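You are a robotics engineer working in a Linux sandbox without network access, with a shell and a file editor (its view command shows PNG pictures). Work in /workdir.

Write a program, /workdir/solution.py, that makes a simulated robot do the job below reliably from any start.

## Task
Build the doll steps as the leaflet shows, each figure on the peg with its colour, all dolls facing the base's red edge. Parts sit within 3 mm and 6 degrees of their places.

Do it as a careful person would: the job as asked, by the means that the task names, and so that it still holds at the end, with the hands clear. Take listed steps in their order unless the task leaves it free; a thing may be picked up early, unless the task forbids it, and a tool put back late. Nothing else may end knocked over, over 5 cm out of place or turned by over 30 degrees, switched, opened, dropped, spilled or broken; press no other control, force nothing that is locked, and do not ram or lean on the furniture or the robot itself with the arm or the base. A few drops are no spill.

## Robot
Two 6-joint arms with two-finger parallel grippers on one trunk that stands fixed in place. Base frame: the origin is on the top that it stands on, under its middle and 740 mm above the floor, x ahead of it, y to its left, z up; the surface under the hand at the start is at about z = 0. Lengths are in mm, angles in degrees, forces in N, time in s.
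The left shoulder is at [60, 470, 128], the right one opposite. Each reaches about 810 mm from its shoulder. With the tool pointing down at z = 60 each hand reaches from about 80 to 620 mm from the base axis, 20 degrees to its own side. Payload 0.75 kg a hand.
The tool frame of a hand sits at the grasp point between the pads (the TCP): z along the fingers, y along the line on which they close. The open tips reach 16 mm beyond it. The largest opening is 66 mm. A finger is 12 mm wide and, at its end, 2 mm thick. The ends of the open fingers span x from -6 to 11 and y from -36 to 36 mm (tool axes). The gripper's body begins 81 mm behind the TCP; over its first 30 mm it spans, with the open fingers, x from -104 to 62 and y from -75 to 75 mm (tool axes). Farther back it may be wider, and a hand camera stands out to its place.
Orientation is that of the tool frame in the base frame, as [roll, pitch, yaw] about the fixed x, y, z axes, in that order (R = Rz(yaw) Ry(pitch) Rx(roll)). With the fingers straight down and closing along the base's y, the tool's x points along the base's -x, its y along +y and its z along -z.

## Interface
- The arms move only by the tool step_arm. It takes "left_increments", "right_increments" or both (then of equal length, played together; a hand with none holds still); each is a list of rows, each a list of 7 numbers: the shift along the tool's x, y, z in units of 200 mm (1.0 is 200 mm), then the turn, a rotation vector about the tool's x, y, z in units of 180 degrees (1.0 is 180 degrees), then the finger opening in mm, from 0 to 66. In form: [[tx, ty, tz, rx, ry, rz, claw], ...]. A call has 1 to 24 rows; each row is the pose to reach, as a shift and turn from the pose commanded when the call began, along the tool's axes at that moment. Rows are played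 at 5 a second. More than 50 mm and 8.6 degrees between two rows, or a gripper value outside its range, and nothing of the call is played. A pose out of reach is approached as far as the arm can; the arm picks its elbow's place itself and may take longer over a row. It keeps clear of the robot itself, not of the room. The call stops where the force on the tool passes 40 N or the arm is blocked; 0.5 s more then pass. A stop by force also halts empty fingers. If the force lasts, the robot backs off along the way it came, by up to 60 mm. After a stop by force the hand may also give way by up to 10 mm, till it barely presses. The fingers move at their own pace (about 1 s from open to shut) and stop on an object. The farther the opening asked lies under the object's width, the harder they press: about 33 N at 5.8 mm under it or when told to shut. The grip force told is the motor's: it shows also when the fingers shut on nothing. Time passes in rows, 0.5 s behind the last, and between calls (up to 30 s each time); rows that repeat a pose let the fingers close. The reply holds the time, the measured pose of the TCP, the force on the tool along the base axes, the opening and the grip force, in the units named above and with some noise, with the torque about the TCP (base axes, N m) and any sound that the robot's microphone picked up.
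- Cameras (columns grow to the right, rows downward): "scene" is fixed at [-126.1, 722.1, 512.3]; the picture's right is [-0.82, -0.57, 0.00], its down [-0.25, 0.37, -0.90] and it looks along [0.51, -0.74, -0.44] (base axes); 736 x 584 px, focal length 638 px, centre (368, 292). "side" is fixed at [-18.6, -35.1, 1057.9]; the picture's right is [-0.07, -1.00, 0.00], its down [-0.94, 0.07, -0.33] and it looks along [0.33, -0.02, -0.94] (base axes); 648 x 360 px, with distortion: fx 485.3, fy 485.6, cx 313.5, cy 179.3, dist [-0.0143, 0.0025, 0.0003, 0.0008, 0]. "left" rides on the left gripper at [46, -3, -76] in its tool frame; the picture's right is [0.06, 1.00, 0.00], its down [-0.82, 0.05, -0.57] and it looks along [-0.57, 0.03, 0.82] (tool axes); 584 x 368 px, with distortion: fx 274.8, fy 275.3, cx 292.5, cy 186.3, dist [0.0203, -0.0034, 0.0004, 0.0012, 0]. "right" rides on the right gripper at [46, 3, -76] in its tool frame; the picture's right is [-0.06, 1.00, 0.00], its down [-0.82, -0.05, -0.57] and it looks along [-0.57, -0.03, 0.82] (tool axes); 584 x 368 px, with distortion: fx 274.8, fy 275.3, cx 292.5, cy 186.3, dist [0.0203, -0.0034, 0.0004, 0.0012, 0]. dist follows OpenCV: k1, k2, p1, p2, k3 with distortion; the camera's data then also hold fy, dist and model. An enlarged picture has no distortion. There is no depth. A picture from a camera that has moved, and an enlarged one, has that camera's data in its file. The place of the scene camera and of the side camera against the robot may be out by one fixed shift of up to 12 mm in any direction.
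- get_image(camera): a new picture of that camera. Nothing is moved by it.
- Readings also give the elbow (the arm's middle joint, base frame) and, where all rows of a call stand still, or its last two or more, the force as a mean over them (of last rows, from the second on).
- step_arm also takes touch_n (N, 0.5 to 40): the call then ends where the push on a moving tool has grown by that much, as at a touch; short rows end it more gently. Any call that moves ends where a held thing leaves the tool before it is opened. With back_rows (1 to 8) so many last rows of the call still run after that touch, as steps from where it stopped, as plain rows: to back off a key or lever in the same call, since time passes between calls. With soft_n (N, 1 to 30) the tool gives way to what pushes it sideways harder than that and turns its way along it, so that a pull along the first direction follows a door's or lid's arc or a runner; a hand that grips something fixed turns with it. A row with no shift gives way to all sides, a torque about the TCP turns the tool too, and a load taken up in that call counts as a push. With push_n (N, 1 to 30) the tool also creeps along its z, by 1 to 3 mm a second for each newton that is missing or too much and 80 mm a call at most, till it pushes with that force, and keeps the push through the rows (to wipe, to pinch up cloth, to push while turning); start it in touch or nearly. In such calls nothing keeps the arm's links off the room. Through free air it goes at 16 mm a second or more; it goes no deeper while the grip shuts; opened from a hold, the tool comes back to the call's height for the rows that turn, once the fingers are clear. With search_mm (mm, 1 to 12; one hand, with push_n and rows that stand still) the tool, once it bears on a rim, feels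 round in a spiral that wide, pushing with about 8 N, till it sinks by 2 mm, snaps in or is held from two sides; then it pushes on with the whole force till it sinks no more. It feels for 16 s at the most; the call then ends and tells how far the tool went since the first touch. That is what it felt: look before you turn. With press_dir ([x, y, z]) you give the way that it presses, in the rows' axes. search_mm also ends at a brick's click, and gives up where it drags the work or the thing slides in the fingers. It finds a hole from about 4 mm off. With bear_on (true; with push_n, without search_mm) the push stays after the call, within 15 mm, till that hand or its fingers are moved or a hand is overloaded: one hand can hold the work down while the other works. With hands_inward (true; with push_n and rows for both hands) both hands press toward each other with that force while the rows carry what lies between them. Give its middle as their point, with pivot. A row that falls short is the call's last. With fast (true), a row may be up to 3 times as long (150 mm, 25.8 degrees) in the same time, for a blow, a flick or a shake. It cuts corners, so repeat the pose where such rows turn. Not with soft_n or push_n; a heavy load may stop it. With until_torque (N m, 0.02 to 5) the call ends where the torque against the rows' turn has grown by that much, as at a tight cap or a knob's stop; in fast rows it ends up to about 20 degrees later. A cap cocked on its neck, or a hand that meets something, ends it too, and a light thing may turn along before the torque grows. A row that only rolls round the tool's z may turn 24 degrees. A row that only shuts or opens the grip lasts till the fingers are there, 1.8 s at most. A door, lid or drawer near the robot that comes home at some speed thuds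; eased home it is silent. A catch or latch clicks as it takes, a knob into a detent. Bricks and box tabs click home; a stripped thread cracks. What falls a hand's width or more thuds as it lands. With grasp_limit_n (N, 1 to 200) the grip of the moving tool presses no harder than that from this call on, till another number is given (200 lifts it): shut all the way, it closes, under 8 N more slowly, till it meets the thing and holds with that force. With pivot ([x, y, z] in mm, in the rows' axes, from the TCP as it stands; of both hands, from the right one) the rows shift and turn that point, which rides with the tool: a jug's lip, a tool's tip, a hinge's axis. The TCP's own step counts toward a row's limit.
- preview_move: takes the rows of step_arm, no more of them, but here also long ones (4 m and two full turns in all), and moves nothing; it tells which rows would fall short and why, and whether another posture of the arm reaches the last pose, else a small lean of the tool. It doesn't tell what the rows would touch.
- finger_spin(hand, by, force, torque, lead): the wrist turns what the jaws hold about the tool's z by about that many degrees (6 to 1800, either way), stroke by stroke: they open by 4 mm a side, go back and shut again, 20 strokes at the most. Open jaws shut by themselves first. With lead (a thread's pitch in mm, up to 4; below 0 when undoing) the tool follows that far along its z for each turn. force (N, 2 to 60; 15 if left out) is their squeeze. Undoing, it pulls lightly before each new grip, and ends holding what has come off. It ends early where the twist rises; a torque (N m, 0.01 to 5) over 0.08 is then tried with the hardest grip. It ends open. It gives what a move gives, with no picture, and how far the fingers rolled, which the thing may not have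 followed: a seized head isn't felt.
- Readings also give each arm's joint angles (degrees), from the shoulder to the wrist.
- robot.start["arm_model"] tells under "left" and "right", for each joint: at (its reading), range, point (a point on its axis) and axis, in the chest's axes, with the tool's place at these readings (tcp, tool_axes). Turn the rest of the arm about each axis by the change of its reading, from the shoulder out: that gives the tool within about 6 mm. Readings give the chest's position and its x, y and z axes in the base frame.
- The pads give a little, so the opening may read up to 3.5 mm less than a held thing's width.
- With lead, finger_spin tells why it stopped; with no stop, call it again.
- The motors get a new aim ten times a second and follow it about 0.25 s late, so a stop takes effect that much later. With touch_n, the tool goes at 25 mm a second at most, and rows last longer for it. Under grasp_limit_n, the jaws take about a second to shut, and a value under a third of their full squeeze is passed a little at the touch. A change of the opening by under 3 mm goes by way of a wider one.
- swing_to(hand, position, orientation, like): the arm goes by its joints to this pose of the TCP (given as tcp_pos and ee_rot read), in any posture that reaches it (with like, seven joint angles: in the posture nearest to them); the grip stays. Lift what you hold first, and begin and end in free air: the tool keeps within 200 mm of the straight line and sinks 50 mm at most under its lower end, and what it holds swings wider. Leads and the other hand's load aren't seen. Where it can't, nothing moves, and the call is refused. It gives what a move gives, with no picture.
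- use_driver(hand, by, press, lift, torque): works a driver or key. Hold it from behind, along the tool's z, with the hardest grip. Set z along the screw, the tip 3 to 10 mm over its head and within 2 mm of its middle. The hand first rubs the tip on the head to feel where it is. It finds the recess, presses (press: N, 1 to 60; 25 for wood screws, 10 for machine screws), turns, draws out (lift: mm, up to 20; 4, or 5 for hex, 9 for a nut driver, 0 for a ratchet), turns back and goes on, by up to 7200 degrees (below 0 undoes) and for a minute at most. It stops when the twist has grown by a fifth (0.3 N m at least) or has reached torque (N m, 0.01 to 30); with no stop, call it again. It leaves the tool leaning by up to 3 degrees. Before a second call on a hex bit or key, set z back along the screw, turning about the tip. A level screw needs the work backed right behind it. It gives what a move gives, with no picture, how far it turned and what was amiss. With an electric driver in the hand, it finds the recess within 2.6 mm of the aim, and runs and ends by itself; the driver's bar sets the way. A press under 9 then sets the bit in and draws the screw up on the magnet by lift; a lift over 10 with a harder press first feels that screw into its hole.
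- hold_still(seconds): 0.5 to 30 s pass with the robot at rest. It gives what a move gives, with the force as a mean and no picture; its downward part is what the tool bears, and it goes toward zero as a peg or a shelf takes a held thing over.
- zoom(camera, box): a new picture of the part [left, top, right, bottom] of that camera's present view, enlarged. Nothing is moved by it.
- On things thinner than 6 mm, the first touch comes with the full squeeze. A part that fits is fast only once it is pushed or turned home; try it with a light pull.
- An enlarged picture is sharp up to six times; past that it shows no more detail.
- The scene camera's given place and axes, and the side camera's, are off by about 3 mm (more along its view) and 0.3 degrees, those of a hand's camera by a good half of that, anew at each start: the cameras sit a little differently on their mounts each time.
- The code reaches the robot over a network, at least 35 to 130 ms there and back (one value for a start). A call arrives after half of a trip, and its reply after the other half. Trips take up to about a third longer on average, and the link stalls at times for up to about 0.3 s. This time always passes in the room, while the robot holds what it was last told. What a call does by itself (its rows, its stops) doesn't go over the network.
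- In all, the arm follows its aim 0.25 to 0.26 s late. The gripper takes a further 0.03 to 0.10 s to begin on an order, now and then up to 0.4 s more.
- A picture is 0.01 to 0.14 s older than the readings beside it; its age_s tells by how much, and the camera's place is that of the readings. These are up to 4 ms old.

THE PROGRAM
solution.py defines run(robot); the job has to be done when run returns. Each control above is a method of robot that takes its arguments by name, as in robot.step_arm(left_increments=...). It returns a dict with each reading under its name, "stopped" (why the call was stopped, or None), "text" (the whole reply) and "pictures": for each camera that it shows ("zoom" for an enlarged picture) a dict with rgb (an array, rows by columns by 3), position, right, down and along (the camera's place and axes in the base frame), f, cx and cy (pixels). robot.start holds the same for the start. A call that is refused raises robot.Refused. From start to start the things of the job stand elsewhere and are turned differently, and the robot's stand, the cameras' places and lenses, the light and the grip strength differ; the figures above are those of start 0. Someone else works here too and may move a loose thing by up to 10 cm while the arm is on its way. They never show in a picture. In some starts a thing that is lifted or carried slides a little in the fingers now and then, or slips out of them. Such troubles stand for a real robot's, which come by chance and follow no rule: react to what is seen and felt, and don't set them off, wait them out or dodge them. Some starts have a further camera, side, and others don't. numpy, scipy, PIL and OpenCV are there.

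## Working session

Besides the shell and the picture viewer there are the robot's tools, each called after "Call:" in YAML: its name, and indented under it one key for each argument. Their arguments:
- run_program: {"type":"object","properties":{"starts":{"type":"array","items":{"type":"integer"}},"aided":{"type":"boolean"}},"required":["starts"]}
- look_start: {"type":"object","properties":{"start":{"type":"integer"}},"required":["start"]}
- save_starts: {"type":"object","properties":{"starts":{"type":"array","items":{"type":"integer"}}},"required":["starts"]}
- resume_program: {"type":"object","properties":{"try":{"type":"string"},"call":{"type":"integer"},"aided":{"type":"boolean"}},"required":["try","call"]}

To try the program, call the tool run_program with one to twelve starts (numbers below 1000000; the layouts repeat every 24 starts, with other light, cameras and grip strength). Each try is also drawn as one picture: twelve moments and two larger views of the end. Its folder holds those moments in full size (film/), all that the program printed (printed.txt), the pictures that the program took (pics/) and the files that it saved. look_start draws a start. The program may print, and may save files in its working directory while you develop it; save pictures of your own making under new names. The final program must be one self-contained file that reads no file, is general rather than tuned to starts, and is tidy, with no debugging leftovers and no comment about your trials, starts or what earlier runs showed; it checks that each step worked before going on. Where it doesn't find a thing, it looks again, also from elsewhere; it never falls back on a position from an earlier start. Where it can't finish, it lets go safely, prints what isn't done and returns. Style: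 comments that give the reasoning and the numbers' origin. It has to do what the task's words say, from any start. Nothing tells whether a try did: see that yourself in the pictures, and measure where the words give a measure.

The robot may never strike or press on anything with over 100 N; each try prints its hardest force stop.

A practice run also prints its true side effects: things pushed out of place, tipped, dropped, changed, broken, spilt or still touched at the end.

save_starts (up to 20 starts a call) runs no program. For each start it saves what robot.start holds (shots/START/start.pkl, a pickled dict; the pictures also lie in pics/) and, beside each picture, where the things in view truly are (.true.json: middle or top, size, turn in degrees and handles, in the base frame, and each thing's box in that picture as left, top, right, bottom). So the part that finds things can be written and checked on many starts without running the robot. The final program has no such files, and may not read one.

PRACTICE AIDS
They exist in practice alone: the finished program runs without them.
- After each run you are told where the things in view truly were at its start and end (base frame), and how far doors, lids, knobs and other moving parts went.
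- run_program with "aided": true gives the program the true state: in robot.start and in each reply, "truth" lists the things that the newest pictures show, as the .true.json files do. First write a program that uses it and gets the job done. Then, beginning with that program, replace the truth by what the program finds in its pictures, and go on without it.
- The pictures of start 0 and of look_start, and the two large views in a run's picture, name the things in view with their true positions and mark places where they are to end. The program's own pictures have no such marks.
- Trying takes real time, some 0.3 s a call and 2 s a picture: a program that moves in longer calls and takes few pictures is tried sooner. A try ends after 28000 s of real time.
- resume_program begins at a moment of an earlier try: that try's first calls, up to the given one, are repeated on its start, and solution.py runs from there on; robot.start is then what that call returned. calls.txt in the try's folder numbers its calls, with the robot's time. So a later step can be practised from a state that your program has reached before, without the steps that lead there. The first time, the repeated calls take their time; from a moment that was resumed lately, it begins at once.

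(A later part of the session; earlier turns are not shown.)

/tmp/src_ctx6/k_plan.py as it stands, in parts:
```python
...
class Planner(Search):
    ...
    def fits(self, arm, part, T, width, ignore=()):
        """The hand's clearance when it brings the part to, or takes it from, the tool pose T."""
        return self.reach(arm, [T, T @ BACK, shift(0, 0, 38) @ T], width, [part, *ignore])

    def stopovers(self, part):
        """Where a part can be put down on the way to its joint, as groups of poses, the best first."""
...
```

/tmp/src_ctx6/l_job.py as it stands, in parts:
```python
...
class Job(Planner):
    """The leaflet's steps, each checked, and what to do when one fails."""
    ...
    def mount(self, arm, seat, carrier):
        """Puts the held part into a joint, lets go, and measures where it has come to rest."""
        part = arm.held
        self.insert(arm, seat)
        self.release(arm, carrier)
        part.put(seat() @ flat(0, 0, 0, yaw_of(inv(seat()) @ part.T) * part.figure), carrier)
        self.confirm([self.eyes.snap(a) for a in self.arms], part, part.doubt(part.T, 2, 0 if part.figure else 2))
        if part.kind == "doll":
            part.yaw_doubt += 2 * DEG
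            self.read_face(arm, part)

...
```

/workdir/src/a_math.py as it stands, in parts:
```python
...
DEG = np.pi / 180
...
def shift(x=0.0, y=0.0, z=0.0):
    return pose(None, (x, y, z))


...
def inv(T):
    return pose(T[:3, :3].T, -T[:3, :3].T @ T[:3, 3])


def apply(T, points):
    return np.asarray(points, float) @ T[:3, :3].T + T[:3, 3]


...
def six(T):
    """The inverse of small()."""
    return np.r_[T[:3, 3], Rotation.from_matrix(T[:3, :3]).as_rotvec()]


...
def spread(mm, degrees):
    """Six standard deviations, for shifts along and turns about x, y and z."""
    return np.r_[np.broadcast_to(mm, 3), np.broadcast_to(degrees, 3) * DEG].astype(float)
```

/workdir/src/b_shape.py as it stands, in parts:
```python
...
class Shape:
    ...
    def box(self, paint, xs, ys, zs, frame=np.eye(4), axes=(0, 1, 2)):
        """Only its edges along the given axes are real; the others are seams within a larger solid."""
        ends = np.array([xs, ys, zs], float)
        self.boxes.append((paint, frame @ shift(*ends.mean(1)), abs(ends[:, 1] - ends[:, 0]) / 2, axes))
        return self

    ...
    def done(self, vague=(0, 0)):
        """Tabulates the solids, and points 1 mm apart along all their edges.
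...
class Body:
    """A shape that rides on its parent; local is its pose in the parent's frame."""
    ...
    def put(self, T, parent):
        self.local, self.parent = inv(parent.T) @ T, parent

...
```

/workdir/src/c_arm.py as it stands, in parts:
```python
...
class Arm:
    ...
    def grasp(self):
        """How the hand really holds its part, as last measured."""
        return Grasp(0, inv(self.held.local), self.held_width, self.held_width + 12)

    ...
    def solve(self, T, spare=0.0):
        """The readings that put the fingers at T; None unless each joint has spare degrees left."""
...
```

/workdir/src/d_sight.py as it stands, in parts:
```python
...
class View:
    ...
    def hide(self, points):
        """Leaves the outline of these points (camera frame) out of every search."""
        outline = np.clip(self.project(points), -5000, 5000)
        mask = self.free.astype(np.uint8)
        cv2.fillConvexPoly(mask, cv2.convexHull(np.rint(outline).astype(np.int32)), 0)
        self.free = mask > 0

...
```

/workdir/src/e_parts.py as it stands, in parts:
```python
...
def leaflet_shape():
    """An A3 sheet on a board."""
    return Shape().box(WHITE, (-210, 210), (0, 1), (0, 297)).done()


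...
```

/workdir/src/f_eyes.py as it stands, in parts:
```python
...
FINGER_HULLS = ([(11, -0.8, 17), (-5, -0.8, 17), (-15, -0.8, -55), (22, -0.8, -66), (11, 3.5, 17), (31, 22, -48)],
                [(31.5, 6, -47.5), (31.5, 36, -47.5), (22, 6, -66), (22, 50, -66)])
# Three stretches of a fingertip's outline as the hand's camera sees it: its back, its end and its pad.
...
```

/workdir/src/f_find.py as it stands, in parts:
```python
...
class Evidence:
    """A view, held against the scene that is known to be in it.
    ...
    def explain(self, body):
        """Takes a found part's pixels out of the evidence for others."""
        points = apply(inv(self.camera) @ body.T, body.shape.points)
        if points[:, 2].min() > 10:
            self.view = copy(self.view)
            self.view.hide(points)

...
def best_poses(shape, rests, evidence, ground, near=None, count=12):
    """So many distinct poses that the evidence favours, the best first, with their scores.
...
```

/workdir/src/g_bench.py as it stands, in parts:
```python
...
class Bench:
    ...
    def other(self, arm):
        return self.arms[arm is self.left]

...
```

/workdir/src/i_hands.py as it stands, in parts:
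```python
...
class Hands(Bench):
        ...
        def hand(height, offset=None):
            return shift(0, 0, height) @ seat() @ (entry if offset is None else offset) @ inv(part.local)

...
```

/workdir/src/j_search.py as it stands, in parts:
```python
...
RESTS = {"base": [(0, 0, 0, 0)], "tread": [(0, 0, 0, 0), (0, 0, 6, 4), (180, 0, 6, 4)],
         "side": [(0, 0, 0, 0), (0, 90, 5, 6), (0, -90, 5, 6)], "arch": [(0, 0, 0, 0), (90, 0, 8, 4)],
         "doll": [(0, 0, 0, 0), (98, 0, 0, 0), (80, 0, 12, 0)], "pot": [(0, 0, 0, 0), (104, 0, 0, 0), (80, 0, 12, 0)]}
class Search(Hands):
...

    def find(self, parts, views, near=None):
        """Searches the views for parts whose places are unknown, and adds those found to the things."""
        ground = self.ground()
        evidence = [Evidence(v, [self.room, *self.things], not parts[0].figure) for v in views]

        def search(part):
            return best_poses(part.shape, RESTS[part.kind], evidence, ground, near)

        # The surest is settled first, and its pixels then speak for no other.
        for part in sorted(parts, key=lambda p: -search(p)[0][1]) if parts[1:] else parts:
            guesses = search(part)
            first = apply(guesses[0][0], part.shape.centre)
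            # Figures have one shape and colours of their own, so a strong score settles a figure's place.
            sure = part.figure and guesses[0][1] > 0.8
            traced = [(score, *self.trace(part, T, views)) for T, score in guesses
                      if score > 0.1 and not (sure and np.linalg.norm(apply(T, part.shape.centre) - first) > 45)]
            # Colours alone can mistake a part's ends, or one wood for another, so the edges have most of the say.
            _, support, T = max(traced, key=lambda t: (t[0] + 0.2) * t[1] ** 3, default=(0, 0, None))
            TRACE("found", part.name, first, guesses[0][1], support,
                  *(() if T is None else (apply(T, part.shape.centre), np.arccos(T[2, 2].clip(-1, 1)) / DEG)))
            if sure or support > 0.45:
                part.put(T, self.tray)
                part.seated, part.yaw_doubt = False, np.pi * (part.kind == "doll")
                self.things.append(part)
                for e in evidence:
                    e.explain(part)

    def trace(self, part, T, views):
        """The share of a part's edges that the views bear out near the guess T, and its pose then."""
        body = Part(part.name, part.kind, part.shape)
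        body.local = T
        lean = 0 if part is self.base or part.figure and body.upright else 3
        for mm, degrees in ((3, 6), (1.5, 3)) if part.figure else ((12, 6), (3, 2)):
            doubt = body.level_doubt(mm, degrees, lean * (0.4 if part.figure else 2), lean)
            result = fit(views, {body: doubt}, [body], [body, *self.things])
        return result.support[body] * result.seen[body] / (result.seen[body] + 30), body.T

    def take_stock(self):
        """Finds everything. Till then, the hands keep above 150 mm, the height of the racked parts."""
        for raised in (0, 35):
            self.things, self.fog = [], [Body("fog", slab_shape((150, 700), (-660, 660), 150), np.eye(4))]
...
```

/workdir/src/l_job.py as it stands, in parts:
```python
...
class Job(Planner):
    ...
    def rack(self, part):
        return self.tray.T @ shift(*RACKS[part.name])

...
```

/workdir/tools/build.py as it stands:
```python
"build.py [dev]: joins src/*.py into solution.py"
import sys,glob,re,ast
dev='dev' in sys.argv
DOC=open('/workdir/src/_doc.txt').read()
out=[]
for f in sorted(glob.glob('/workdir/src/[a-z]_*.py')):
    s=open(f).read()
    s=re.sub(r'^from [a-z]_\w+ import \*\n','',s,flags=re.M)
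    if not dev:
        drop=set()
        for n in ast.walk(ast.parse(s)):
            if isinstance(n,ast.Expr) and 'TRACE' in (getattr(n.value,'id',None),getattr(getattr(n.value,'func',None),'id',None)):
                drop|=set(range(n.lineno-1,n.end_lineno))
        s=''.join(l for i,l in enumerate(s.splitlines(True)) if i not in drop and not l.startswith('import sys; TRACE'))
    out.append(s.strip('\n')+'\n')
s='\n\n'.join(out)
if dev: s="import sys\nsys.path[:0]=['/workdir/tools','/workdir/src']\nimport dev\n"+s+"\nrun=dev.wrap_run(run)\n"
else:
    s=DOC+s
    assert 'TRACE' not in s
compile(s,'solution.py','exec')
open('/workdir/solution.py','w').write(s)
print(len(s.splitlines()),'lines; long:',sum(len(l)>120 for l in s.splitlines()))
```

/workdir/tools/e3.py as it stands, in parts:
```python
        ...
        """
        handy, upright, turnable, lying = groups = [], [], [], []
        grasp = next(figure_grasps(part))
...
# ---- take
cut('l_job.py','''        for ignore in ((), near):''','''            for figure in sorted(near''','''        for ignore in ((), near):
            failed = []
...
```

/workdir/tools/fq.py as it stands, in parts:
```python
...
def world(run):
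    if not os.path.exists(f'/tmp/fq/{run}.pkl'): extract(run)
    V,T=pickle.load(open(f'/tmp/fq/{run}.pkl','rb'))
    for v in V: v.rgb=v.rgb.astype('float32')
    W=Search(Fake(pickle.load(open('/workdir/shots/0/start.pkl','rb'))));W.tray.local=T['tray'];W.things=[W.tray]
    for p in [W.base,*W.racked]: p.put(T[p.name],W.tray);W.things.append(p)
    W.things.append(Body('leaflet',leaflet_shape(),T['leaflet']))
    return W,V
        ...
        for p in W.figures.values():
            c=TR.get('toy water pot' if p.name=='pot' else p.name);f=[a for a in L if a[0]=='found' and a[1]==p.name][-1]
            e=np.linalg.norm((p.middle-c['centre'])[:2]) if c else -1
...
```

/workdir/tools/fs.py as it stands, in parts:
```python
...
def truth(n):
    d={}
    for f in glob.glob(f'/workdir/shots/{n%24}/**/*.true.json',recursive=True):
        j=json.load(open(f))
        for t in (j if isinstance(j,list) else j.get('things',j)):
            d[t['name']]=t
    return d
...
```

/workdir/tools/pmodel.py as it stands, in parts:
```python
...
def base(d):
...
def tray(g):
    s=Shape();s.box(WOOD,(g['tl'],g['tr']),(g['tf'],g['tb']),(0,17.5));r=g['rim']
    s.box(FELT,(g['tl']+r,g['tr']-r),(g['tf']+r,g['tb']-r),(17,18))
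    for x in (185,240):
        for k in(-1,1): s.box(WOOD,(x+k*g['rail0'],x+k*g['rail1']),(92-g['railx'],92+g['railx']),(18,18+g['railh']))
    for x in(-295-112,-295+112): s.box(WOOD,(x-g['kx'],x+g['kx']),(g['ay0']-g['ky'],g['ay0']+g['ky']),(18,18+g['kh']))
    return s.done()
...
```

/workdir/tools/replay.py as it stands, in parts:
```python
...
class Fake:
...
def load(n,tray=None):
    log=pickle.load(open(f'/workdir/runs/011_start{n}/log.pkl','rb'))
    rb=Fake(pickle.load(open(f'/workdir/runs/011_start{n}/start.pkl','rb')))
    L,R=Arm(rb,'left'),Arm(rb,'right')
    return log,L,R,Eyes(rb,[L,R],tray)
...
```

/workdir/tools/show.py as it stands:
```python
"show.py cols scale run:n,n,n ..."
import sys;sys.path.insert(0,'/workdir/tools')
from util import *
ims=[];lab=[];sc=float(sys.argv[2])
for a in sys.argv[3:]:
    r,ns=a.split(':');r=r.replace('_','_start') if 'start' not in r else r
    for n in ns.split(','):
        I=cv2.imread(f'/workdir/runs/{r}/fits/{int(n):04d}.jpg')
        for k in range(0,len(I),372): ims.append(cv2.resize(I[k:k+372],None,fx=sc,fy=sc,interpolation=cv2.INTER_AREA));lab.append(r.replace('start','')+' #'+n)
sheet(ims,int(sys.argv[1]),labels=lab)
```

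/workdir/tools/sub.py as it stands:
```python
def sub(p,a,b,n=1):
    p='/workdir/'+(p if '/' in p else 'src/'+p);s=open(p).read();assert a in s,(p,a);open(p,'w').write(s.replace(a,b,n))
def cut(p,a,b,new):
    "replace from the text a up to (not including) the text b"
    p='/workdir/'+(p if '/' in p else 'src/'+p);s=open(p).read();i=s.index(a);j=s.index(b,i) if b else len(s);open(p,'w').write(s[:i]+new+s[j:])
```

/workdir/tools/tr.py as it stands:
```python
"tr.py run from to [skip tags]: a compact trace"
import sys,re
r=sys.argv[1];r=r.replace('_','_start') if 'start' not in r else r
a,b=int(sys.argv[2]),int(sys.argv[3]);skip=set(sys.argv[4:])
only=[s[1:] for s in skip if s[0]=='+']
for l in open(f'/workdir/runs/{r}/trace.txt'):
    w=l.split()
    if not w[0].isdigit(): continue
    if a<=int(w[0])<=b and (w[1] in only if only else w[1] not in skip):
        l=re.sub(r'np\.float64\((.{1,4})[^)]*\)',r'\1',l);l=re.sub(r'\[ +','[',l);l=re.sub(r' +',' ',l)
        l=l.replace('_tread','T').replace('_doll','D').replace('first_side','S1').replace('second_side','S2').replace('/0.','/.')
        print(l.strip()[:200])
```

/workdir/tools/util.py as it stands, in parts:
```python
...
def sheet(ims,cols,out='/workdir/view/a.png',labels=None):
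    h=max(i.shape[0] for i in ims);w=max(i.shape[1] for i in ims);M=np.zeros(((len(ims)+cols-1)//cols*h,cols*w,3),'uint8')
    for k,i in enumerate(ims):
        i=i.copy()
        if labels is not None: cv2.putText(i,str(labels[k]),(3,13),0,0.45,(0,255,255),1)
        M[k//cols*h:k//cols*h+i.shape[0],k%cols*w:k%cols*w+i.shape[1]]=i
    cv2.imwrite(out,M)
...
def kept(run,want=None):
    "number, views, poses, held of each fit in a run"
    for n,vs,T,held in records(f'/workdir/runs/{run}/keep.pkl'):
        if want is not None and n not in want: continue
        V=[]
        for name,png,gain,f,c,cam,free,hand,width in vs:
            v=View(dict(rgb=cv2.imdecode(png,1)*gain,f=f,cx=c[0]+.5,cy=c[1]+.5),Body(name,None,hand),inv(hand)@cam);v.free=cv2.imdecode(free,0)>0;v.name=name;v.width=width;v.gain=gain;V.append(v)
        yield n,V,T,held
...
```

```bash
cd /workdir/tools && cp ../src/j_search.py /tmp/j_search_033.py && python3 - <<'E'
s=open('/workdir/src/j_search.py').read()
a=s.index('        def search(part):\n');b=s.index('    def trace(self, part, T, views):')
new='''        def search(part, evidence):
            return best_poses(part.shape, RESTS[part.kind], evidence, ground, near)

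        # The surest is settled first, and its pixels then speak for no other.
        for part in sorted(parts, key=lambda p: -search(p, evidence)[0][1]) if parts[1:] else parts:
            rest, found = [copy(e) for e in evidence], None
            for _ in range(3):
                guesses = [(T, score) for T, score in search(part, rest) if score > 0.1]
                # Figures have one shape and colours of their own, so a strong score narrows the choice to one place.
                strong = part.figure and any(score > 0.8 for _, score in guesses)
                if strong:
                    first = apply(guesses[0][0], part.shape.centre)
                    guesses = [g for g in guesses if np.linalg.norm(apply(g[0], part.shape.centre) - first) < 45]
                traced = [(score, *self.trace(part, T, views)) for T, score in guesses]
                # Colours alone can mistake a part's ends, or one wood for another, so the edges have most of the say.
                score, support, T = max(traced, key=lambda t: (t[0] + 0.2) * t[1] ** 3, default=(0, 0, None))
                TRACE("found", part.name, np.zeros(3) if T is None else apply(T, part.shape.centre), score, support,
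                      *(() if T is None else (apply(T, part.shape.centre), np.arccos(T[2, 2].clip(-1, 1)) / DEG)))
                if support > (0.45 if not strong or found is not None else 0.27):
                    found = T
                if support > 0.45 or not strong:
                    break
                # A deep shadow can pass for the black doll, and the pot for the white one. So a place whose
                # edges are in doubt is blanked, in case there is a better one.
                for e, (T, _) in product(rest, guesses):
                    e.explain(Body(part.name, part.shape, T))
            if found is not None:
                part.put(found, self.tray)
                part.seated, part.yaw_doubt = False, np.pi * (part.kind == "doll")
                self.things.append(part)
                for e in evidence:
                    e.explain(part)

'''
open('/workdir/src/j_search.py','w').write(s[:a]+new+s[b:])
E
sed -i 's|f=\[a for a in L if a\[0\]==.found. and a\[1\]==p.name\]\[-1\]|F=[a for a in L if a[0]=="found" and a[1]==p.name]|; s|o.append(.%s %.1f/%.2f%s.%(p.name\[:3\],f\[3\],f\[4\],|o.append("%s %s%s"%(p.name[:3],">".join("%.1f/%.2f"%f[3:5] for f in F),|' fq.py
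(python3 fq.py 034_120 034_124 > /tmp/a1.txt 2>&1 & python3 fq.py 034_139 034_133 > /tmp/a2.txt 2>&1; wait); cat /tmp/a1.txt /tmp/a2.txt
```

```text
start120 45s blu 1.9/0.70 pur 1.1/0.58 pin 1.9/0.61 ora 1.2/0.60 yel 1.5/0.67 pot 1.6/0.74 gre 1.5/0.60 whi 1.7/0.39>1.4/0.57 red 1.7/0.68 bla 0.9/0.15>0.6/0.64
start124 48s blu 1.9/0.57 pur 2.0/0.55 pin 1.8/0.48 ora 1.9/0.56 yel 2.0/0.62 pot 2.4/0.40>0.8/0.36>0.8/0.02 gre 1.4/0.61 whi 1.8/0.67 red 2.6/0.58 bla 1.3/0.54
start139 40s blu 1.3/0.66 pur 1.3/0.64 pin 1.5/0.49 ora 1.3/0.65 yel 1.5/0.61 pot 1.3/0.56 gre 1.6/0.62 whi 1.3/0.66 red 1.5/0.61 bla 0.9/0.26>0.9/0.55
start133 44s blu 1.8/0.71 pur 0.8/0.63 pin 2.2/0.73 ora 1.7/0.71 yel 1.8/0.68 pot 1.6/0.30>0.5/0.10 gre 1.7/0.74 whi 1.9/0.69 red 1.7/0.57 bla 1.9/0.71
```

```bash
cd /workdir/tools && python3 - <<'E'
s=open('/workdir/src/j_search.py').read()
a=s.index('    def find(self, parts, views, near=None):');b=s.index('    def trace(self, part, T, views):')
new='''    def find(self, parts, views, near=None):
        """Searches the views for parts whose places are unknown, and adds those found to the things."""
        ground = self.ground()
        evidence = [Evidence(v, [self.room, *self.things], not parts[0].figure) for v in views]

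        def search(part, evidence):
            return best_poses(part.shape, RESTS[part.kind], evidence, ground, near)

        # The surest is settled first, and its pixels then speak for no other.
        for part in sorted(parts, key=lambda p: -search(p, evidence)[0][1]) if parts[1:] else parts:
            matches = list(self.matches(part, views, search, [copy(e) for e in evidence]))
            if matches:
                part.put(max(matches, key=lambda m: m[0])[1], self.tray)
                part.seated, part.yaw_doubt = False, np.pi * (part.kind == "doll")
                self.things.append(part)
                for e in evidence:
                    e.explain(part)

    def matches(self, part, views, search, evidence):
        """The poses that both colours and edges speak for, each with its merit.

        A deep shadow has the black doll's colours, and the pot those of the white one. So where strong
        colours come with few of the edges, that place is blanked and the search goes on.
        """
        for _ in range(3):
            guesses = search(part, evidence)
            first = apply(guesses[0][0], part.shape.centre)
            # Figures have one shape and colours of their own, so a strong score narrows the choice to one place.
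            strong = part.figure and guesses[0][1] > 0.8
            guesses = [(T, score) for T, score in guesses
                       if score > 0.1 and not (strong and np.linalg.norm(apply(T, part.shape.centre) - first) > 45)]
            traced = [(score, *self.trace(part, T, views)) for T, score in guesses]
            # Colours alone can mistake a part's ends, or one wood for another, so the edges have most of the say.
            merit, support, T = max((((score + 0.2) * support ** 3, support, T) for score, support, T in traced),
                                    key=lambda t: t[0], default=(0, 0, None))
            TRACE("found", part.name, first, max([g[1] for g in guesses], default=0.0), support,
                  *(() if T is None else (apply(T, part.shape.centre), np.arccos(T[2, 2].clip(-1, 1)) / DEG)))
            # The felt's grain alone bears out up to a quarter of any outline.
            if support > (0.27 if strong else 0.45):
                yield merit, T
            if support > 0.45 or not strong:
                return
            for e, (T, _) in product(evidence, guesses):
                e.explain(Body(part.name, part.shape, T))

'''
open('/workdir/src/j_search.py','w').write(s[:a]+new+s[b:])
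E
cat > fq2.py <<'E'
"the merit of the best wrong place, with the right one blanked and no other figure known"
from fq import *
for run in sys.argv[1:]:
    run=run.replace('_','_start');W,V=world(run);TR=truth(int(run.split('start')[1]));G=W.ground();o=[]
    E=[Evidence(v,[W.room,*W.things],False) for v in V]
    search=lambda p,e:best_poses(p.shape,RESTS[p.kind],e,G,(W.tray.T[:3,3],680))
    for p in W.figures.values():
        if p.name[:3] not in('pot','whi','bla','red','pur'): continue
        c=TR.get('toy water pot' if p.name=='pot' else p.name);R=[copy(e) for e in E]
        for e in R: e.explain(Body('x',Shape().box(WOOD,(-36,36),(-36,36),(-30,38)).done(),shift(*c['centre'])))
        L=[];j_search.TRACE=lambda *a:L.append(a);m=list(W.matches(p,V,search,R))
        o.append('%s %s%s'%(p.name[:3],'>'.join('%.1f/%.2f'%f[3:5] for f in L),' TAKEN %.3f'%max(x[0] for x in m) if m else ''))
    print(run[4:],' '.join(o),flush=True)
E
(python3 fq.py 034_120 034_124 > /tmp/a1.txt 2>&1 & python3 fq.py 034_139 034_133 > /tmp/a2.txt 2>&1; wait); cat /tmp/a1.txt /tmp/a2.txt
(python3 fq2.py 034_120 034_124 034_127 034_132 034_133 034_134 > /tmp/a1.txt 2>&1 & python3 fq2.py 034_135 034_136 034_137 034_138 034_139 034_143 > /tmp/a2.txt 2>&1; wait); cat /tmp/a1.txt /tmp/a2.txt
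```

```text
start120 49s blu 1.9/0.70 pur 1.1/0.58 pin 1.9/0.61 ora 1.2/0.60 yel 1.5/0.67 pot 1.6/0.74 gre 1.6/0.60 whi 1.7/0.39>1.5/0.57 red 1.7/0.68 bla 1.0/0.15>0.7/0.64
start124 51s blu 1.9/0.57 pur 2.0/0.55 pin 2.0/0.48 ora 1.9/0.56 yel 2.0/0.62 pot 2.4/0.40>0.9/0.36>0.8/0.02 gre 1.6/0.61 whi 1.8/0.67 red 2.6/0.58 bla 1.5/0.54
start139 43s blu 1.3/0.66 pur 1.4/0.64 pin 1.5/0.49 ora 1.4/0.65 yel 1.5/0.61 pot 1.4/0.56 gre 1.6/0.62 whi 1.3/0.66 red 1.5/0.61 bla 1.1/0.26>0.9/0.55
start133 47s blu 1.8/0.71 pur 0.8/0.63 pin 2.3/0.73 ora 1.7/0.71 yel 1.9/0.68 pot 1.6/0.30>0.5/0.10 gre 1.7/0.74 whi 2.0/0.69 red 1.7/0.57 bla 1.9/0.71
start120 pur 0.3/0.27 pot 0.6/0.27 whi 1.6/0.46 TAKEN 0.183 red 0.0/0.00 bla 0.6/0.37
start124 pur 0.2/0.49 TAKEN 0.043 pot 0.9/0.32>0.8/0.15 TAKEN 0.029 whi 0.7/0.34 red 0.0/0.00 bla 0.8/0.12>0.5/0.39
start127 pur 0.4/0.69 TAKEN 0.192 pot 0.7/0.16 whi 0.9/0.19>0.8/0.17>0.8/0.39 TAKEN 0.047 red 0.0/0.00 bla 1.2/0.34>0.6/0.39 TAKEN 0.054
start132 pur 0.5/0.32 pot 0.7/0.23 whi 0.7/0.26 red 0.0/0.00 bla 0.8/0.44>0.9/0.49 TAKEN 0.128
start133 pur 0.2/0.22 pot 0.6/0.36 whi 0.7/0.16 red 0.0/0.00 bla 0.6/0.27
start134 pur 0.9/0.48 TAKEN 0.125 pot 0.6/0.42 whi 0.5/0.60 TAKEN 0.109 red 0.0/0.00 bla 0.9/0.47 TAKEN 0.073
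start135 pur 0.5/0.62 TAKEN 0.160 pot 0.6/0.41 whi 0.7/0.34 red 0.0/0.00 bla 0.6/0.33
start136 pur 0.0/0.00 pot 1.1/0.10>0.6/0.17 whi 1.3/0.25>0.9/0.18>0.5/0.22 red 0.1/0.60 TAKEN 0.068 bla 0.8/0.28>0.4/0.22 TAKEN 0.016
start137 pur 0.3/0.27 pot 0.9/0.20>0.7/0.15 whi 1.2/0.35>0.9/0.14>0.5/0.16 TAKEN 0.060 red 0.0/0.00 bla 0.6/0.42
start138 pur 0.5/0.49 TAKEN 0.039 pot 0.6/0.28 whi 0.6/0.17 red 0.3/0.32 bla 0.6/0.63 TAKEN 0.152
start139 pur 0.2/0.33 pot 0.5/0.18 whi 0.6/0.12 red 0.0/0.00 bla 1.0/0.23>0.3/0.17
start143 pur 0.1/0.32 pot 1.2/0.34>1.0/0.11>0.6/0.19 TAKEN 0.053 whi 1.0/0.18>0.6/0.38 red 0.0/0.00 bla 0.6/0.18
```

```bash
cd /workdir/tools && python3 tr.py 034_120 2376 2500 settle line | cut -c1-170; cat dry3.py | head -50
```

```text
2376 found green doll [154.84 -198.01 11.83] 0.74 0.66 [155.69 -196.45 12.29] 98.23
2376 face right 120 [30, 140]
2381 fit #287 r 0.76 tray:64/.75 greenD:98/.84
2382 fit #288 r 0.66 greenD:221/.69
2382 facing green doll -61.39 41.74 0.00
2382 check green doll [-18.12 -239.3 -92.68 112.26 7.1 -82.63] 41.74
2399 take green doll right [-0. -6. 31. -69.28 69.28 69.28] 0.90
2407 detour right 22 3
2412 fit #289 r 0.72 greenD:89/.80
2416 fit #290 r 0.67 tray:20/.85 greenD:130/.69
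2416 at grasp [-0.84 -0.74 0.06 0.01 -0.34 0.04]
2418 width 18.00
2422 widened 0.61 0.79
2422 fit #291 r 0.79 tray:166/.92 greenD:117/.68
2423 fit #292 r 0.76 tray:176/.87 greenD:155/.68
2423 facing green doll 77.79 5.73 0.04
2425 aside green doll [185.35 -195.01 16.48] 93.92 -0.14
2425 TROUBLE green doll there is no place to put the green doll down
2435 aside green doll [185.35 -195.01 16.48] 93.92 -0.14
2443 face right 120 [15, 140]
2447 fit #293 r 0.76 tray:69/.78 base:12/.75 greenD:91/.82
2448 fit #294 r 0.73 tray:65/.91 greenD:219/.71
2448 facing green doll -0.13 10.35 0.00
2449 face right 120 [30, 230]
2452 fit #295 r 0.91 tray:74/.95 greenT:20/.95 base:65/.98
2453 face right -180 [30, 230]
2456 fit #296 r 0.84 tray:114/.99 base:49/.65
2458 found green doll [154.77 -196.91 11.83] 0.68 0.63 [160.93 -193.7 12.15] 98.16
2458 face right 120 [30, 140]
2463 fit #297 r 0.79 tray:62/.82 base:6/.83 greenD:100/.84
2464 fit #298 r 0.69 tray:45/.84 greenD:221/.69
2464 facing green doll -55.23 44.51 0.00
2464 check green doll [-14.03 -234.52 -92.6 111.55 0.3 -80.07] 44.51
2474 take green doll right [-0. -9. 31. -69.28 69.28 69.28] 1.40
2483 detour right 22 3
2487 fit #299 r 0.75 tray:170/.76 greenD:89/.82
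2491 fit #300 r 0.71 tray:196/.73 greenD:124/.73
2491 at grasp [-0.12 -0.32 -0.34 -0.16 -0.27 0.08]
2493 width 19.20
2496 fit #301 r 0.79 tray:194/.86 greenD:121/.75
2497 fit #302 r 0.80 tray:195/.89 greenD:172/.73
2497 facing green doll 78.49 4.39 0.04
2499 aside green doll [412.58 -509.27 16.86] -170.38 -0.14
2499 detour right 22 4
"fallen large parts on the kinematic stand-in: dry3.py kind seed0 seed1"
from dry2 import *
kind=sys.argv[1]
for seed in range(int(sys.argv[2]),int(sys.argv[3])):
    LOG.clear();rb=Rb(5);j=Dry(rb);j.n=5;rng=np.random.default_rng(seed)
    for a in j.arms: a.sync()
    j.overview=lambda *a:[];j.take_stock();j.base.put(j.site(),j.tray);j.base.seated=True
    for f in j.figures.values():
        if j.in_the_way(f.middle[None])[0]: j.things.remove(f)
    part={'side':j.sides[seed%2],'tread':j.treads[seed%3],'flip':j.treads[seed%3],'arch':j.arch}[kind]
    for p in j.places:
        if p is part: break
        p.put(j.seat(p),j.places[p][0]);p.seated=True
    j.things.remove(part);G=j.ground();a,b=part.middle[:2],apply(j.seat(part),part.shape.centre)[:2]
    for _ in range(3000):
        Rm=rot_z(rng.uniform(0,6.3))@{'side':rot_y(rng.choice([-1,1])*np.pi/2),'tread':np.eye(3),'flip':rot_x(np.pi),'arch':rot_x(np.pi/2)}[kind]
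        xy=a+rng.uniform()*(b-a)+rng.normal(0,35,2);T=pose(Rm,G.rest(part.shape,Rm[None],xy[None])[0]);P=apply(T,part.shape.balls[:,:3])
        if j.room_for(np.c_[P,0*P[:,0]]).min()>-.6 and np.mean(P[:,2]-G.under(P[:,:2])<20)>.6: break
    part.put(T,j.tray);j.things.append(part);t=time.time();m=part.middle
    j.park(j.left);j.park(j.right);ok=j.persist(part,j.assemble);o=[]
    for a in LOG:
        if a[0]=='take': o.append('take'+a[2][0]+str(a[3][:3].round()))
        if a[0]=='meeting': o.append('M'+a[2][0]+str(a[3][:3].round())+('none' if a[4] is None else ''))
        if a[0] in('TROUBLE','noway'): o.append('!'+str(a[-1]))
    print(seed,part.name,m.round(),'%.0f'%(yaw_of(T)/DEG),ok,'%.0fs'%(time.time()-t),' '.join(o),flush=True)
```

```bash
cd /workdir/tools && cat > pa.py <<'E'
"why no stopover fits a held figure: pa.py run fit name"
from util import *
from replay import Fake
from l_job import *
run=sys.argv[1].replace('_','_start');n=int(sys.argv[2]);name=sys.argv[3]
for k in kept(run,{n}): break
_,V,T,held=k
W=Job(Fake(pickle.load(open('/workdir/shots/0/start.pkl','rb'))));W.tray.local=T['tray'];W.things=[W.tray]
P={p.name:p for p in [W.base,*W.racked,*W.figures.values()]}
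for k,t in T.items():
    if k in P: P[k].put(t,W.tray);W.things.append(P[k])
    elif k=='leaflet': W.things.append(Body(k,leaflet_shape(),t))
W.base.seated=True
arm=W.right if V[0].name=='right' else W.left;arm.q=arm.solve(V[0].hand.T);arm.hand.local=V[0].hand.T;p=P[name];p.put(p.T,arm.hand);arm.held=p;arm.held_width=V[0].width
print('grasp',six(arm.grasp.T)/spread(1,1),'tilt',p.T[2,2],'width',arm.held_width)
for g,l in zip(W.stopovers(p),('handy','upright','turnable','lying')):
    for up in (0,2,4):
        r=np.array([W.fits(arm,p,shift(0,0,up)@t@arm.grasp.T,arm.grasp.opening) for t in g]);print(l,len(g),up,np.sort(r)[::-1][:6])
E
python3 pa.py 034_120 292 "green doll"; python3 pa.py 034_120 302 "green doll"
```

```text
grasp [ -0.13  -3.74  37.11 -69.78  69.45  69.34] tilt -0.1573518690307236 width 18.0
handy 116 0 [-25.86 -26.09 -26.09 -26.09 -26.09 -26.09]
handy 116 2 [-27.86 -28.09 -28.09 -28.09 -28.09 -28.09]
handy 116 4 [-27.79 -27.79 -27.79 -27.79 -27.79 -27.79]
upright 28 0 [ -80.9 -100.  -100.  -100.  -100.  -100. ]
upright 28 2 [ -82.9 -100.  -100.  -100.  -100.  -100. ]
upright 28 4 [ -84.9 -100.  -100.  -100.  -100.  -100. ]
turnable 22 0 [-0.71 -0.71 -0.71 -0.71 -0.71 -0.71]
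turnable 22 2 [1.29 1.29 1.29 1.29 1.29 1.29]
turnable 22 4 [3.29 3.29 3.29 3.29 3.29 3.29]
lying 122 0 [-0.71 -0.71 -0.71 -0.71 -0.71 -0.71]
lying 122 2 [1.29 1.29 1.29 1.29 1.29 1.29]
lying 122 4 [3.29 3.29 3.29 3.29 3.29 3.29]
grasp [ -0.18  -7.51  35.67 -70.58  70.22  68.7 ] tilt -0.14222934324588068 width 19.2
handy 116 0 [-26.49 -27.35 -27.35 -27.35 -27.35 -27.35]
handy 116 2 [-28.49 -28.49 -28.49 -28.49 -28.49 -28.49]
handy 116 4 [-27.58 -27.58 -27.58 -27.58 -27.58 -27.58]
upright 28 0 [ -84.42 -100.   -100.   -100.   -100.   -100.  ]
upright 28 2 [ -86.42 -100.   -100.   -100.   -100.   -100.  ]
upright 28 4 [ -88.42 -100.   -100.   -100.   -100.   -100.  ]
turnable 21 0 [3.05 3.05 3.05 3.05 3.05 3.05]
turnable 21 2 [5.05 5.05 5.05 5.05 5.05 5.05]
turnable 21 4 [7.05 7.05 7.05 7.05 7.05 7.05]
lying 123 0 [3.05 3.05 3.05 3.05 3.05 3.05]
lying 123 2 [5.05 5.05 5.05 5.05 5.05 5.05]
lying 123 4 [7.05 7.05 7.05 7.05 7.05 7.05]
```

```bash
cd /workdir/tools && python3 - <<'E'
from sub import *
sub('l_job.py','''        part = arm.held
        for T in [*(sum(self.stopovers(part), []) if part.figure else [self.rack(part)]), part.taken_from]:
''','''        part = arm.held
        places = sum(self.stopovers(part), []) if part.figure else [self.rack(part)]
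        # Fingertips that reach below a lying figure have to let it go a little above the ground.
        for T in [*places, *(shift(0, 0, 3) @ T for T in places if T[2, 2] < 0.5), part.taken_from]:
''')
E
python3 tr.py 034_127 300 1000 +found +take +aside +noway +TROUBLE +sweep +veto | cut -c1-130 | tail -n +1 | head -40; echo; python3 tr.py 034_139 1000 1260 +found +take +aside +noway +TROUBLE +fit +face| cut -c1-130 | tail -32
```

```text
308 found pot [206.69 -447.51 30. ] 1.88 0.43 [203.51 -447.12 30. ] 0.00
322 found red doll [266.41 -500.1 11.19] 1.78 0.72 [264.62 -500.81 11.72] 99.35
336 found orange doll [155.94 -194.09 29.9 ] 1.50 0.71 [156.99 -195.25 29.9 ] 0.00
347 found blue doll [357.86 -452.27 29.9 ] 1.29 0.66 [357.62 -453.65 29.9 ] 0.00
358 found green doll [124.78 -138.85 29.9 ] 1.26 0.62 [122.45 -135.86 29.9 ] 0.00
364 found white doll [195.72 74.02 47.9 ] 1.07 0.58 [196.01 74.89 47.9 ] 0.00
367 TROUBLE pot no hand reaches the pot
402 TROUBLE pot no hand reaches the pot
415 take black doll right [0. 0. 50. 163.95 43.93 -36.35] 2.00
437 aside black doll [265. -220. 18.] -39.35 1.00
467 take white doll right [0. 0. 50. -128.81 98.84 28.56] 0.25
495 aside white doll [415. -520. 0.] -98.02 1.00
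523 take purple doll right [0. 0. 50. -163.95 43.93 36.35] 1.00
546 aside purple doll [475. -460. 0.] -88.62 1.00
633 take first side right [0. 15. 55. -115.23 115.23 22.4 ] 0.00
714 take second side right [0. 15. 55. -115.23 115.23 22.4 ] 0.00
800 TROUBLE pot no hand reaches the pot
806 TROUBLE pot no hand reaches the pot
825 found red doll [269.2 -501.73 11.19] 0.71 0.73 [266.32 -500.59 11.76] 97.88
833 take red doll right [-0. -7.09 36.54 -96.18 96.18 46.91] -0.50
858 aside red doll [385. -295. 18.] -61.70 1.00
886 take pink doll right [0. 0. 50. -118.14 118.14 17.66] 0.80
910 aside pink doll [220. -145. 18.] -26.21 1.00
938 take blue doll right [0. 0. 50. -113.44 113.44 25.15] 0.00
956 aside blue doll [340. -235. 18.] -49.99 1.00
978 take second side right [0. 15. 55. -115.23 115.23 22.4 ] 0.00

1143 fit #105 r 0.74 tray:94/.62 blackD:136/.88
1145 take black doll right [0. 0. 50. -113.44 113.44 25.15] 0.00
1157 fit #106 r 0.62 tray:49/.57 greenT:16/.88 base:90/1.00 blackD:56/.09
1158 fit #107 r 0.65 tray:49/.57 greenT:15/.93 base:90/1.00 blackD:63/.25
1158 fit #108 r 0.63 tray:48/.56 greenT:15/1.00 base:90/1.00 blackD:56/.09
1158 TROUBLE black doll the black doll is not where it was
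1164 face right -45 [15, 140]
1168 fit #109 r 0.66 tray:130/.77 base:69/.99 blackD:74/.27
1168 fit #110 r 0.66 tray:129/.77 base:70/1.00 blackD:75/.25
1168 fit #111 r 0.66 tray:129/.77 base:69/.99 blackD:75/.27
1169 face right -60 [0, 290]
1174 fit #112 r 0.86 tray:253/.74 greenT:239/.99 base:81/.99
1174 face right 60 [30, 230]
1181 fit #113 r 0.83 tray:192/.78 S1:33/.85 S2:18/.83 greenT:105/.78 yellowT:111/.84 redT:108/.89 arch:74/.85 base:131/.95
1182 found black doll [160.59 -149.35 34.5 ] 0.68 0.65 [160.29 -149.72 34.5 ] 0.00
1183 face right -15 [0, 140]
1189 fit #114 r 0.81 tray:284/.81 S2:15/.80 greenT:29/.79 base:96/.95 blackD:47/.77
1191 fit #115 r 0.64 tray:185/.66 blackD:129/.64
1192 face right -30 [0, 140]
1196 fit #116 r 0.77 tray:311/.77 base:46/.98 blackD:50/.74
1198 fit #117 r 0.64 tray:170/.68 blackD:128/.62
1198 take black doll right [0. 0. 50. -128.81 98.84 28.56] 0.25
1204 fit #118 r 0.69 tray:162/.78 S2:12/.00 yellowT:15/.00 redT:8/.00 arch:17/.00 base:87/.93 blackD:48/.85
1210 fit #119 r 0.64 tray:136/.88 S2:9/.00 greenT:24/.00 yellowT:37/.00 blackD:62/.94
1218 fit #120 r 0.80 tray:137/.77 redT:12/.00 base:79/1.00 blackD:74/.96
1220 fit #121 r 0.82 tray:194/.83 base:33/.97 blackD:116/.83
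1221 aside black doll [340. -295. 18.] -57.99 1.00
1232 fit #122 r 0.44 tray:59/.68 yellowT:37/.00 redT:51/.00 arch:7/.29 blackD:72/.89
1244 fit #123 r 0.70 tray:191/.85 yellowT:12/.00 redT:31/.00 arch:13/.15 blackD:62/.94
1244 take black doll right [0. 0. 50. -113.44 113.44 25.15] 0.00
1251 fit #124 r 0.69 tray:211/.81 redT:29/.00 arch:18/.00 base:10/.80 blackD:65/.94
1257 fit #125 r 0.65 tray:116/.73 S2:14/.00 greenT:11/.00 yellowT:8/.00 redT:10/.00 blackD:89/.93
```

```bash
cd /workdir/tools && python3 show.py 2 1 034_139:105,106,113,118,119,122
```

```text
(no output)
```

View /workdir/view/a.png

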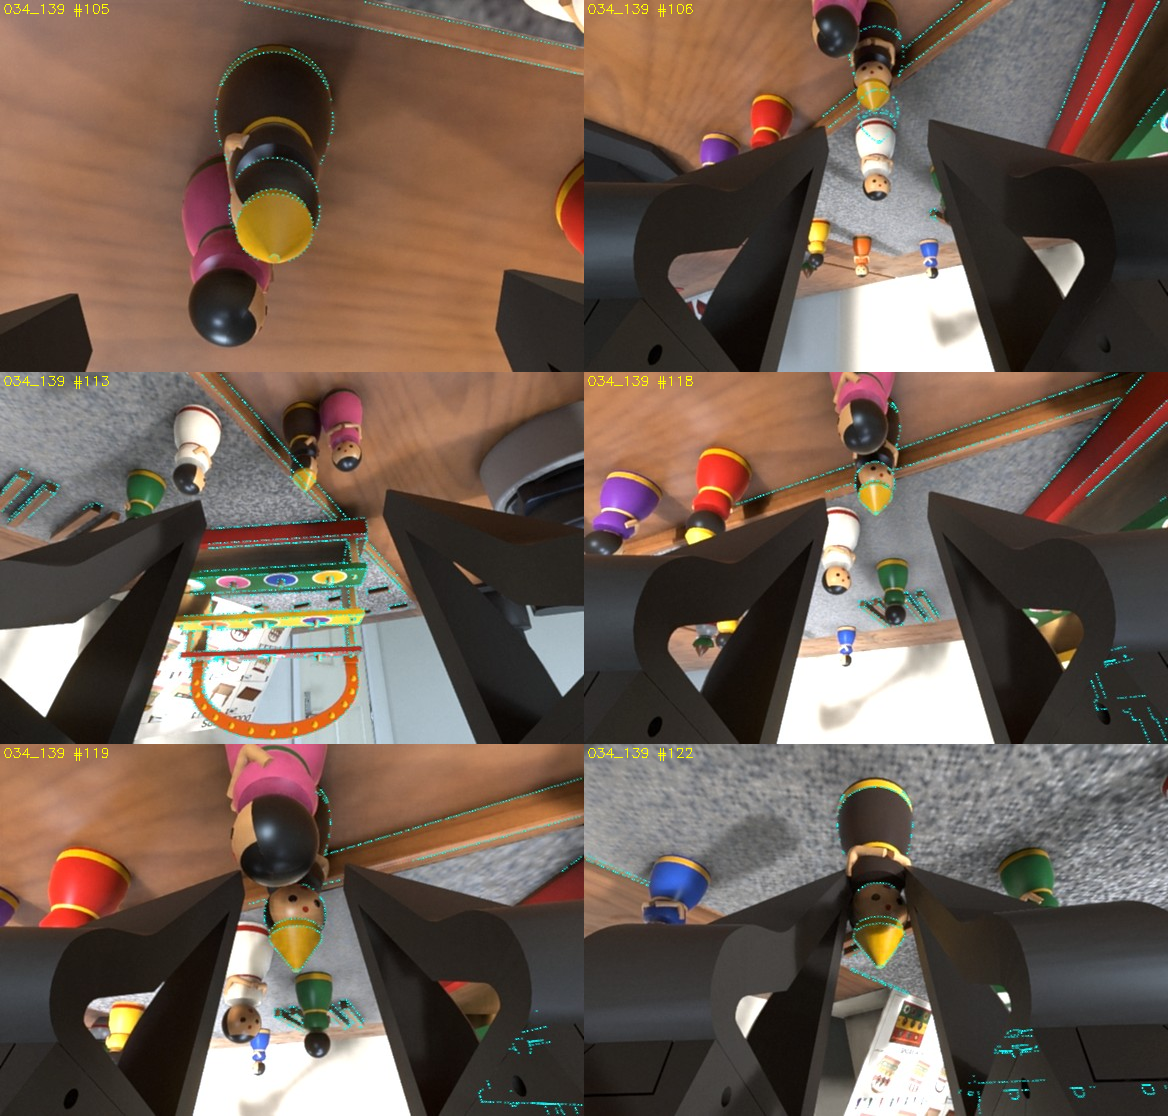

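```bash
cd /workdir/tools && python3 - <<'E'
from sub import *
sub('f_eyes.py','(22, 6, -66), (22, 50, -66)])','(22, 6, -75), (22, 50, -75)])')
E
cat > hm.py <<'E'
from util import *
from f_eyes import *
ims=[]
for run,ns in (('034_start139',{113,118,122}),('034_start133',{60,100,140}),('034_start127',{27,60,120})):
    for n,V,T,held in kept(run,ns):
        v=V[0];old=v.free.copy()
        for k,c in product((-1,1),FINGER_HULLS): v.hide(apply(inv(v.mount),[(x,k*(v.width/2+y),z) for x,y,z in c]))
        I=np.clip(v.rgb[...,::-1]*1.3+20,0,255);I[~old]=I[~old]*.6+[90,0,0];I[old&~v.free]=I[old&~v.free]*.6+[0,0,110]
        ims.append(cv2.resize(I.astype('uint8'),None,fx=.75,fy=.75))
        if n==max(ns): break
sheet(ims,3)
E
python3 hm.py
```

```text
(no output)
```

View /workdir/view/a.png

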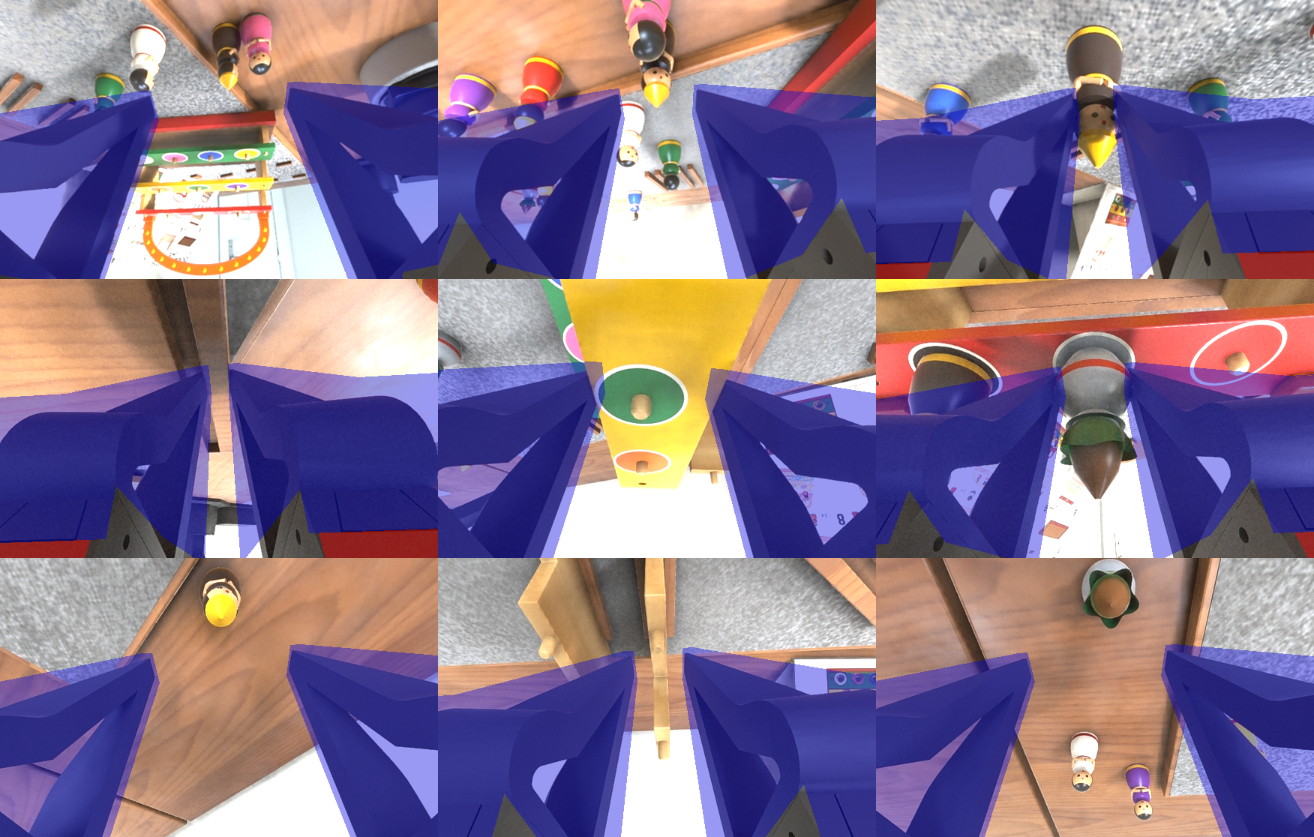

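```bash
cd /workdir/tools && python3 - <<'E'
from sub import *
sub('f_eyes.py','(22, 6, -75), (22, 50, -75)])','(22, 50, -75), (-15, 3, -75), (-15, 3, -55)])')
E
grep -n -A1 "^FINGER_HULLS" ../src/f_eyes.py; python3 hm.py
```

```text
6:FINGER_HULLS = ([(11, -0.8, 17), (-5, -0.8, 17), (-15, -0.8, -55), (22, -0.8, -66), (11, 3.5, 17), (31, 22, -48)],
7-                [(31.5, 6, -47.5), (31.5, 36, -47.5), (22, 50, -75), (-15, 3, -75), (-15, 3, -55)])
```

View /workdir/view/a.png

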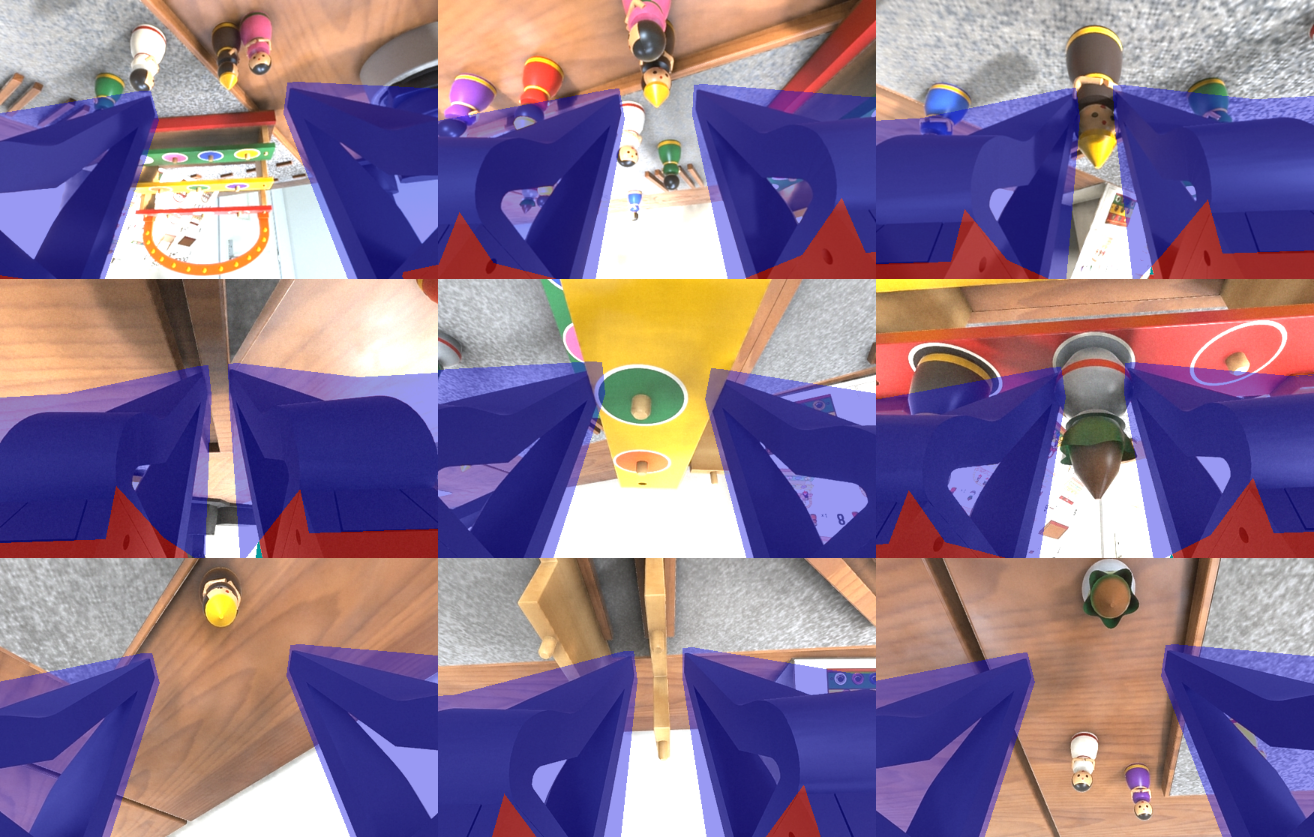

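```bash
cd /workdir/tools && (timeout 500 python3 dry2.py 7 > /tmp/a1.txt 2>&1 & timeout 500 python3 dry2.py 0 > /tmp/a2.txt 2>&1; wait); tail -4 /tmp/a1.txt /tmp/a2.txt | cut -c1-400; cd .. && python3 tools/build.py && python3 tools/build.py dev; rm -f runs/034_*/keep.pkl.bak
```

```text
2576 lines; long: 0
2602 lines; long: 2
tail: option used in invalid context -- 4
```

```bash
for f in /tmp/a1.txt /tmp/a2.txt; do tail -n 4 $f | cut -c1-300; echo; done
```

```text
Trying again, as no hand reaches the pot.
Trying again, as no hand reaches the pot.
Trying again, as no hand reaches the pot.
7 84s rows 3121 missing [] !no hand reaches the pot !no hand reaches the pot whi0.2>(265,-220) pur0.8>(415,-520) Br15/15 fir0.0 ~22 sec0.0 !no hand reaches the pot !no hand reaches the pot red1.9>(353,-233 lying) pin1.1 ~22>(220,-145) blu0.0>(415,-295) sec0.0 SWEEP pot [ 203. -451.   30.] [ 241.23 -

0 71s rows 2890 missing [] red5.2>(385,-520) yel0.0>(355,-325) ora2.0>(250,-205) Br16/16 fir0.0 ~22 sec0.0 greL0.5 ~22 ~22 yelL0.0 redL0.0 arcL0.0 bla0.0 pot2.4>(259,-114 lying) pot-0.5>(445,-325) pot0.0 red0.0 ~22 ora0.0 ~11 ~22 gre0.0 ~22>(385,-520) ~22 gre0.0 ~11 pur0.0 ~22 ~22 whi0.0 pin0.0 blu0
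```

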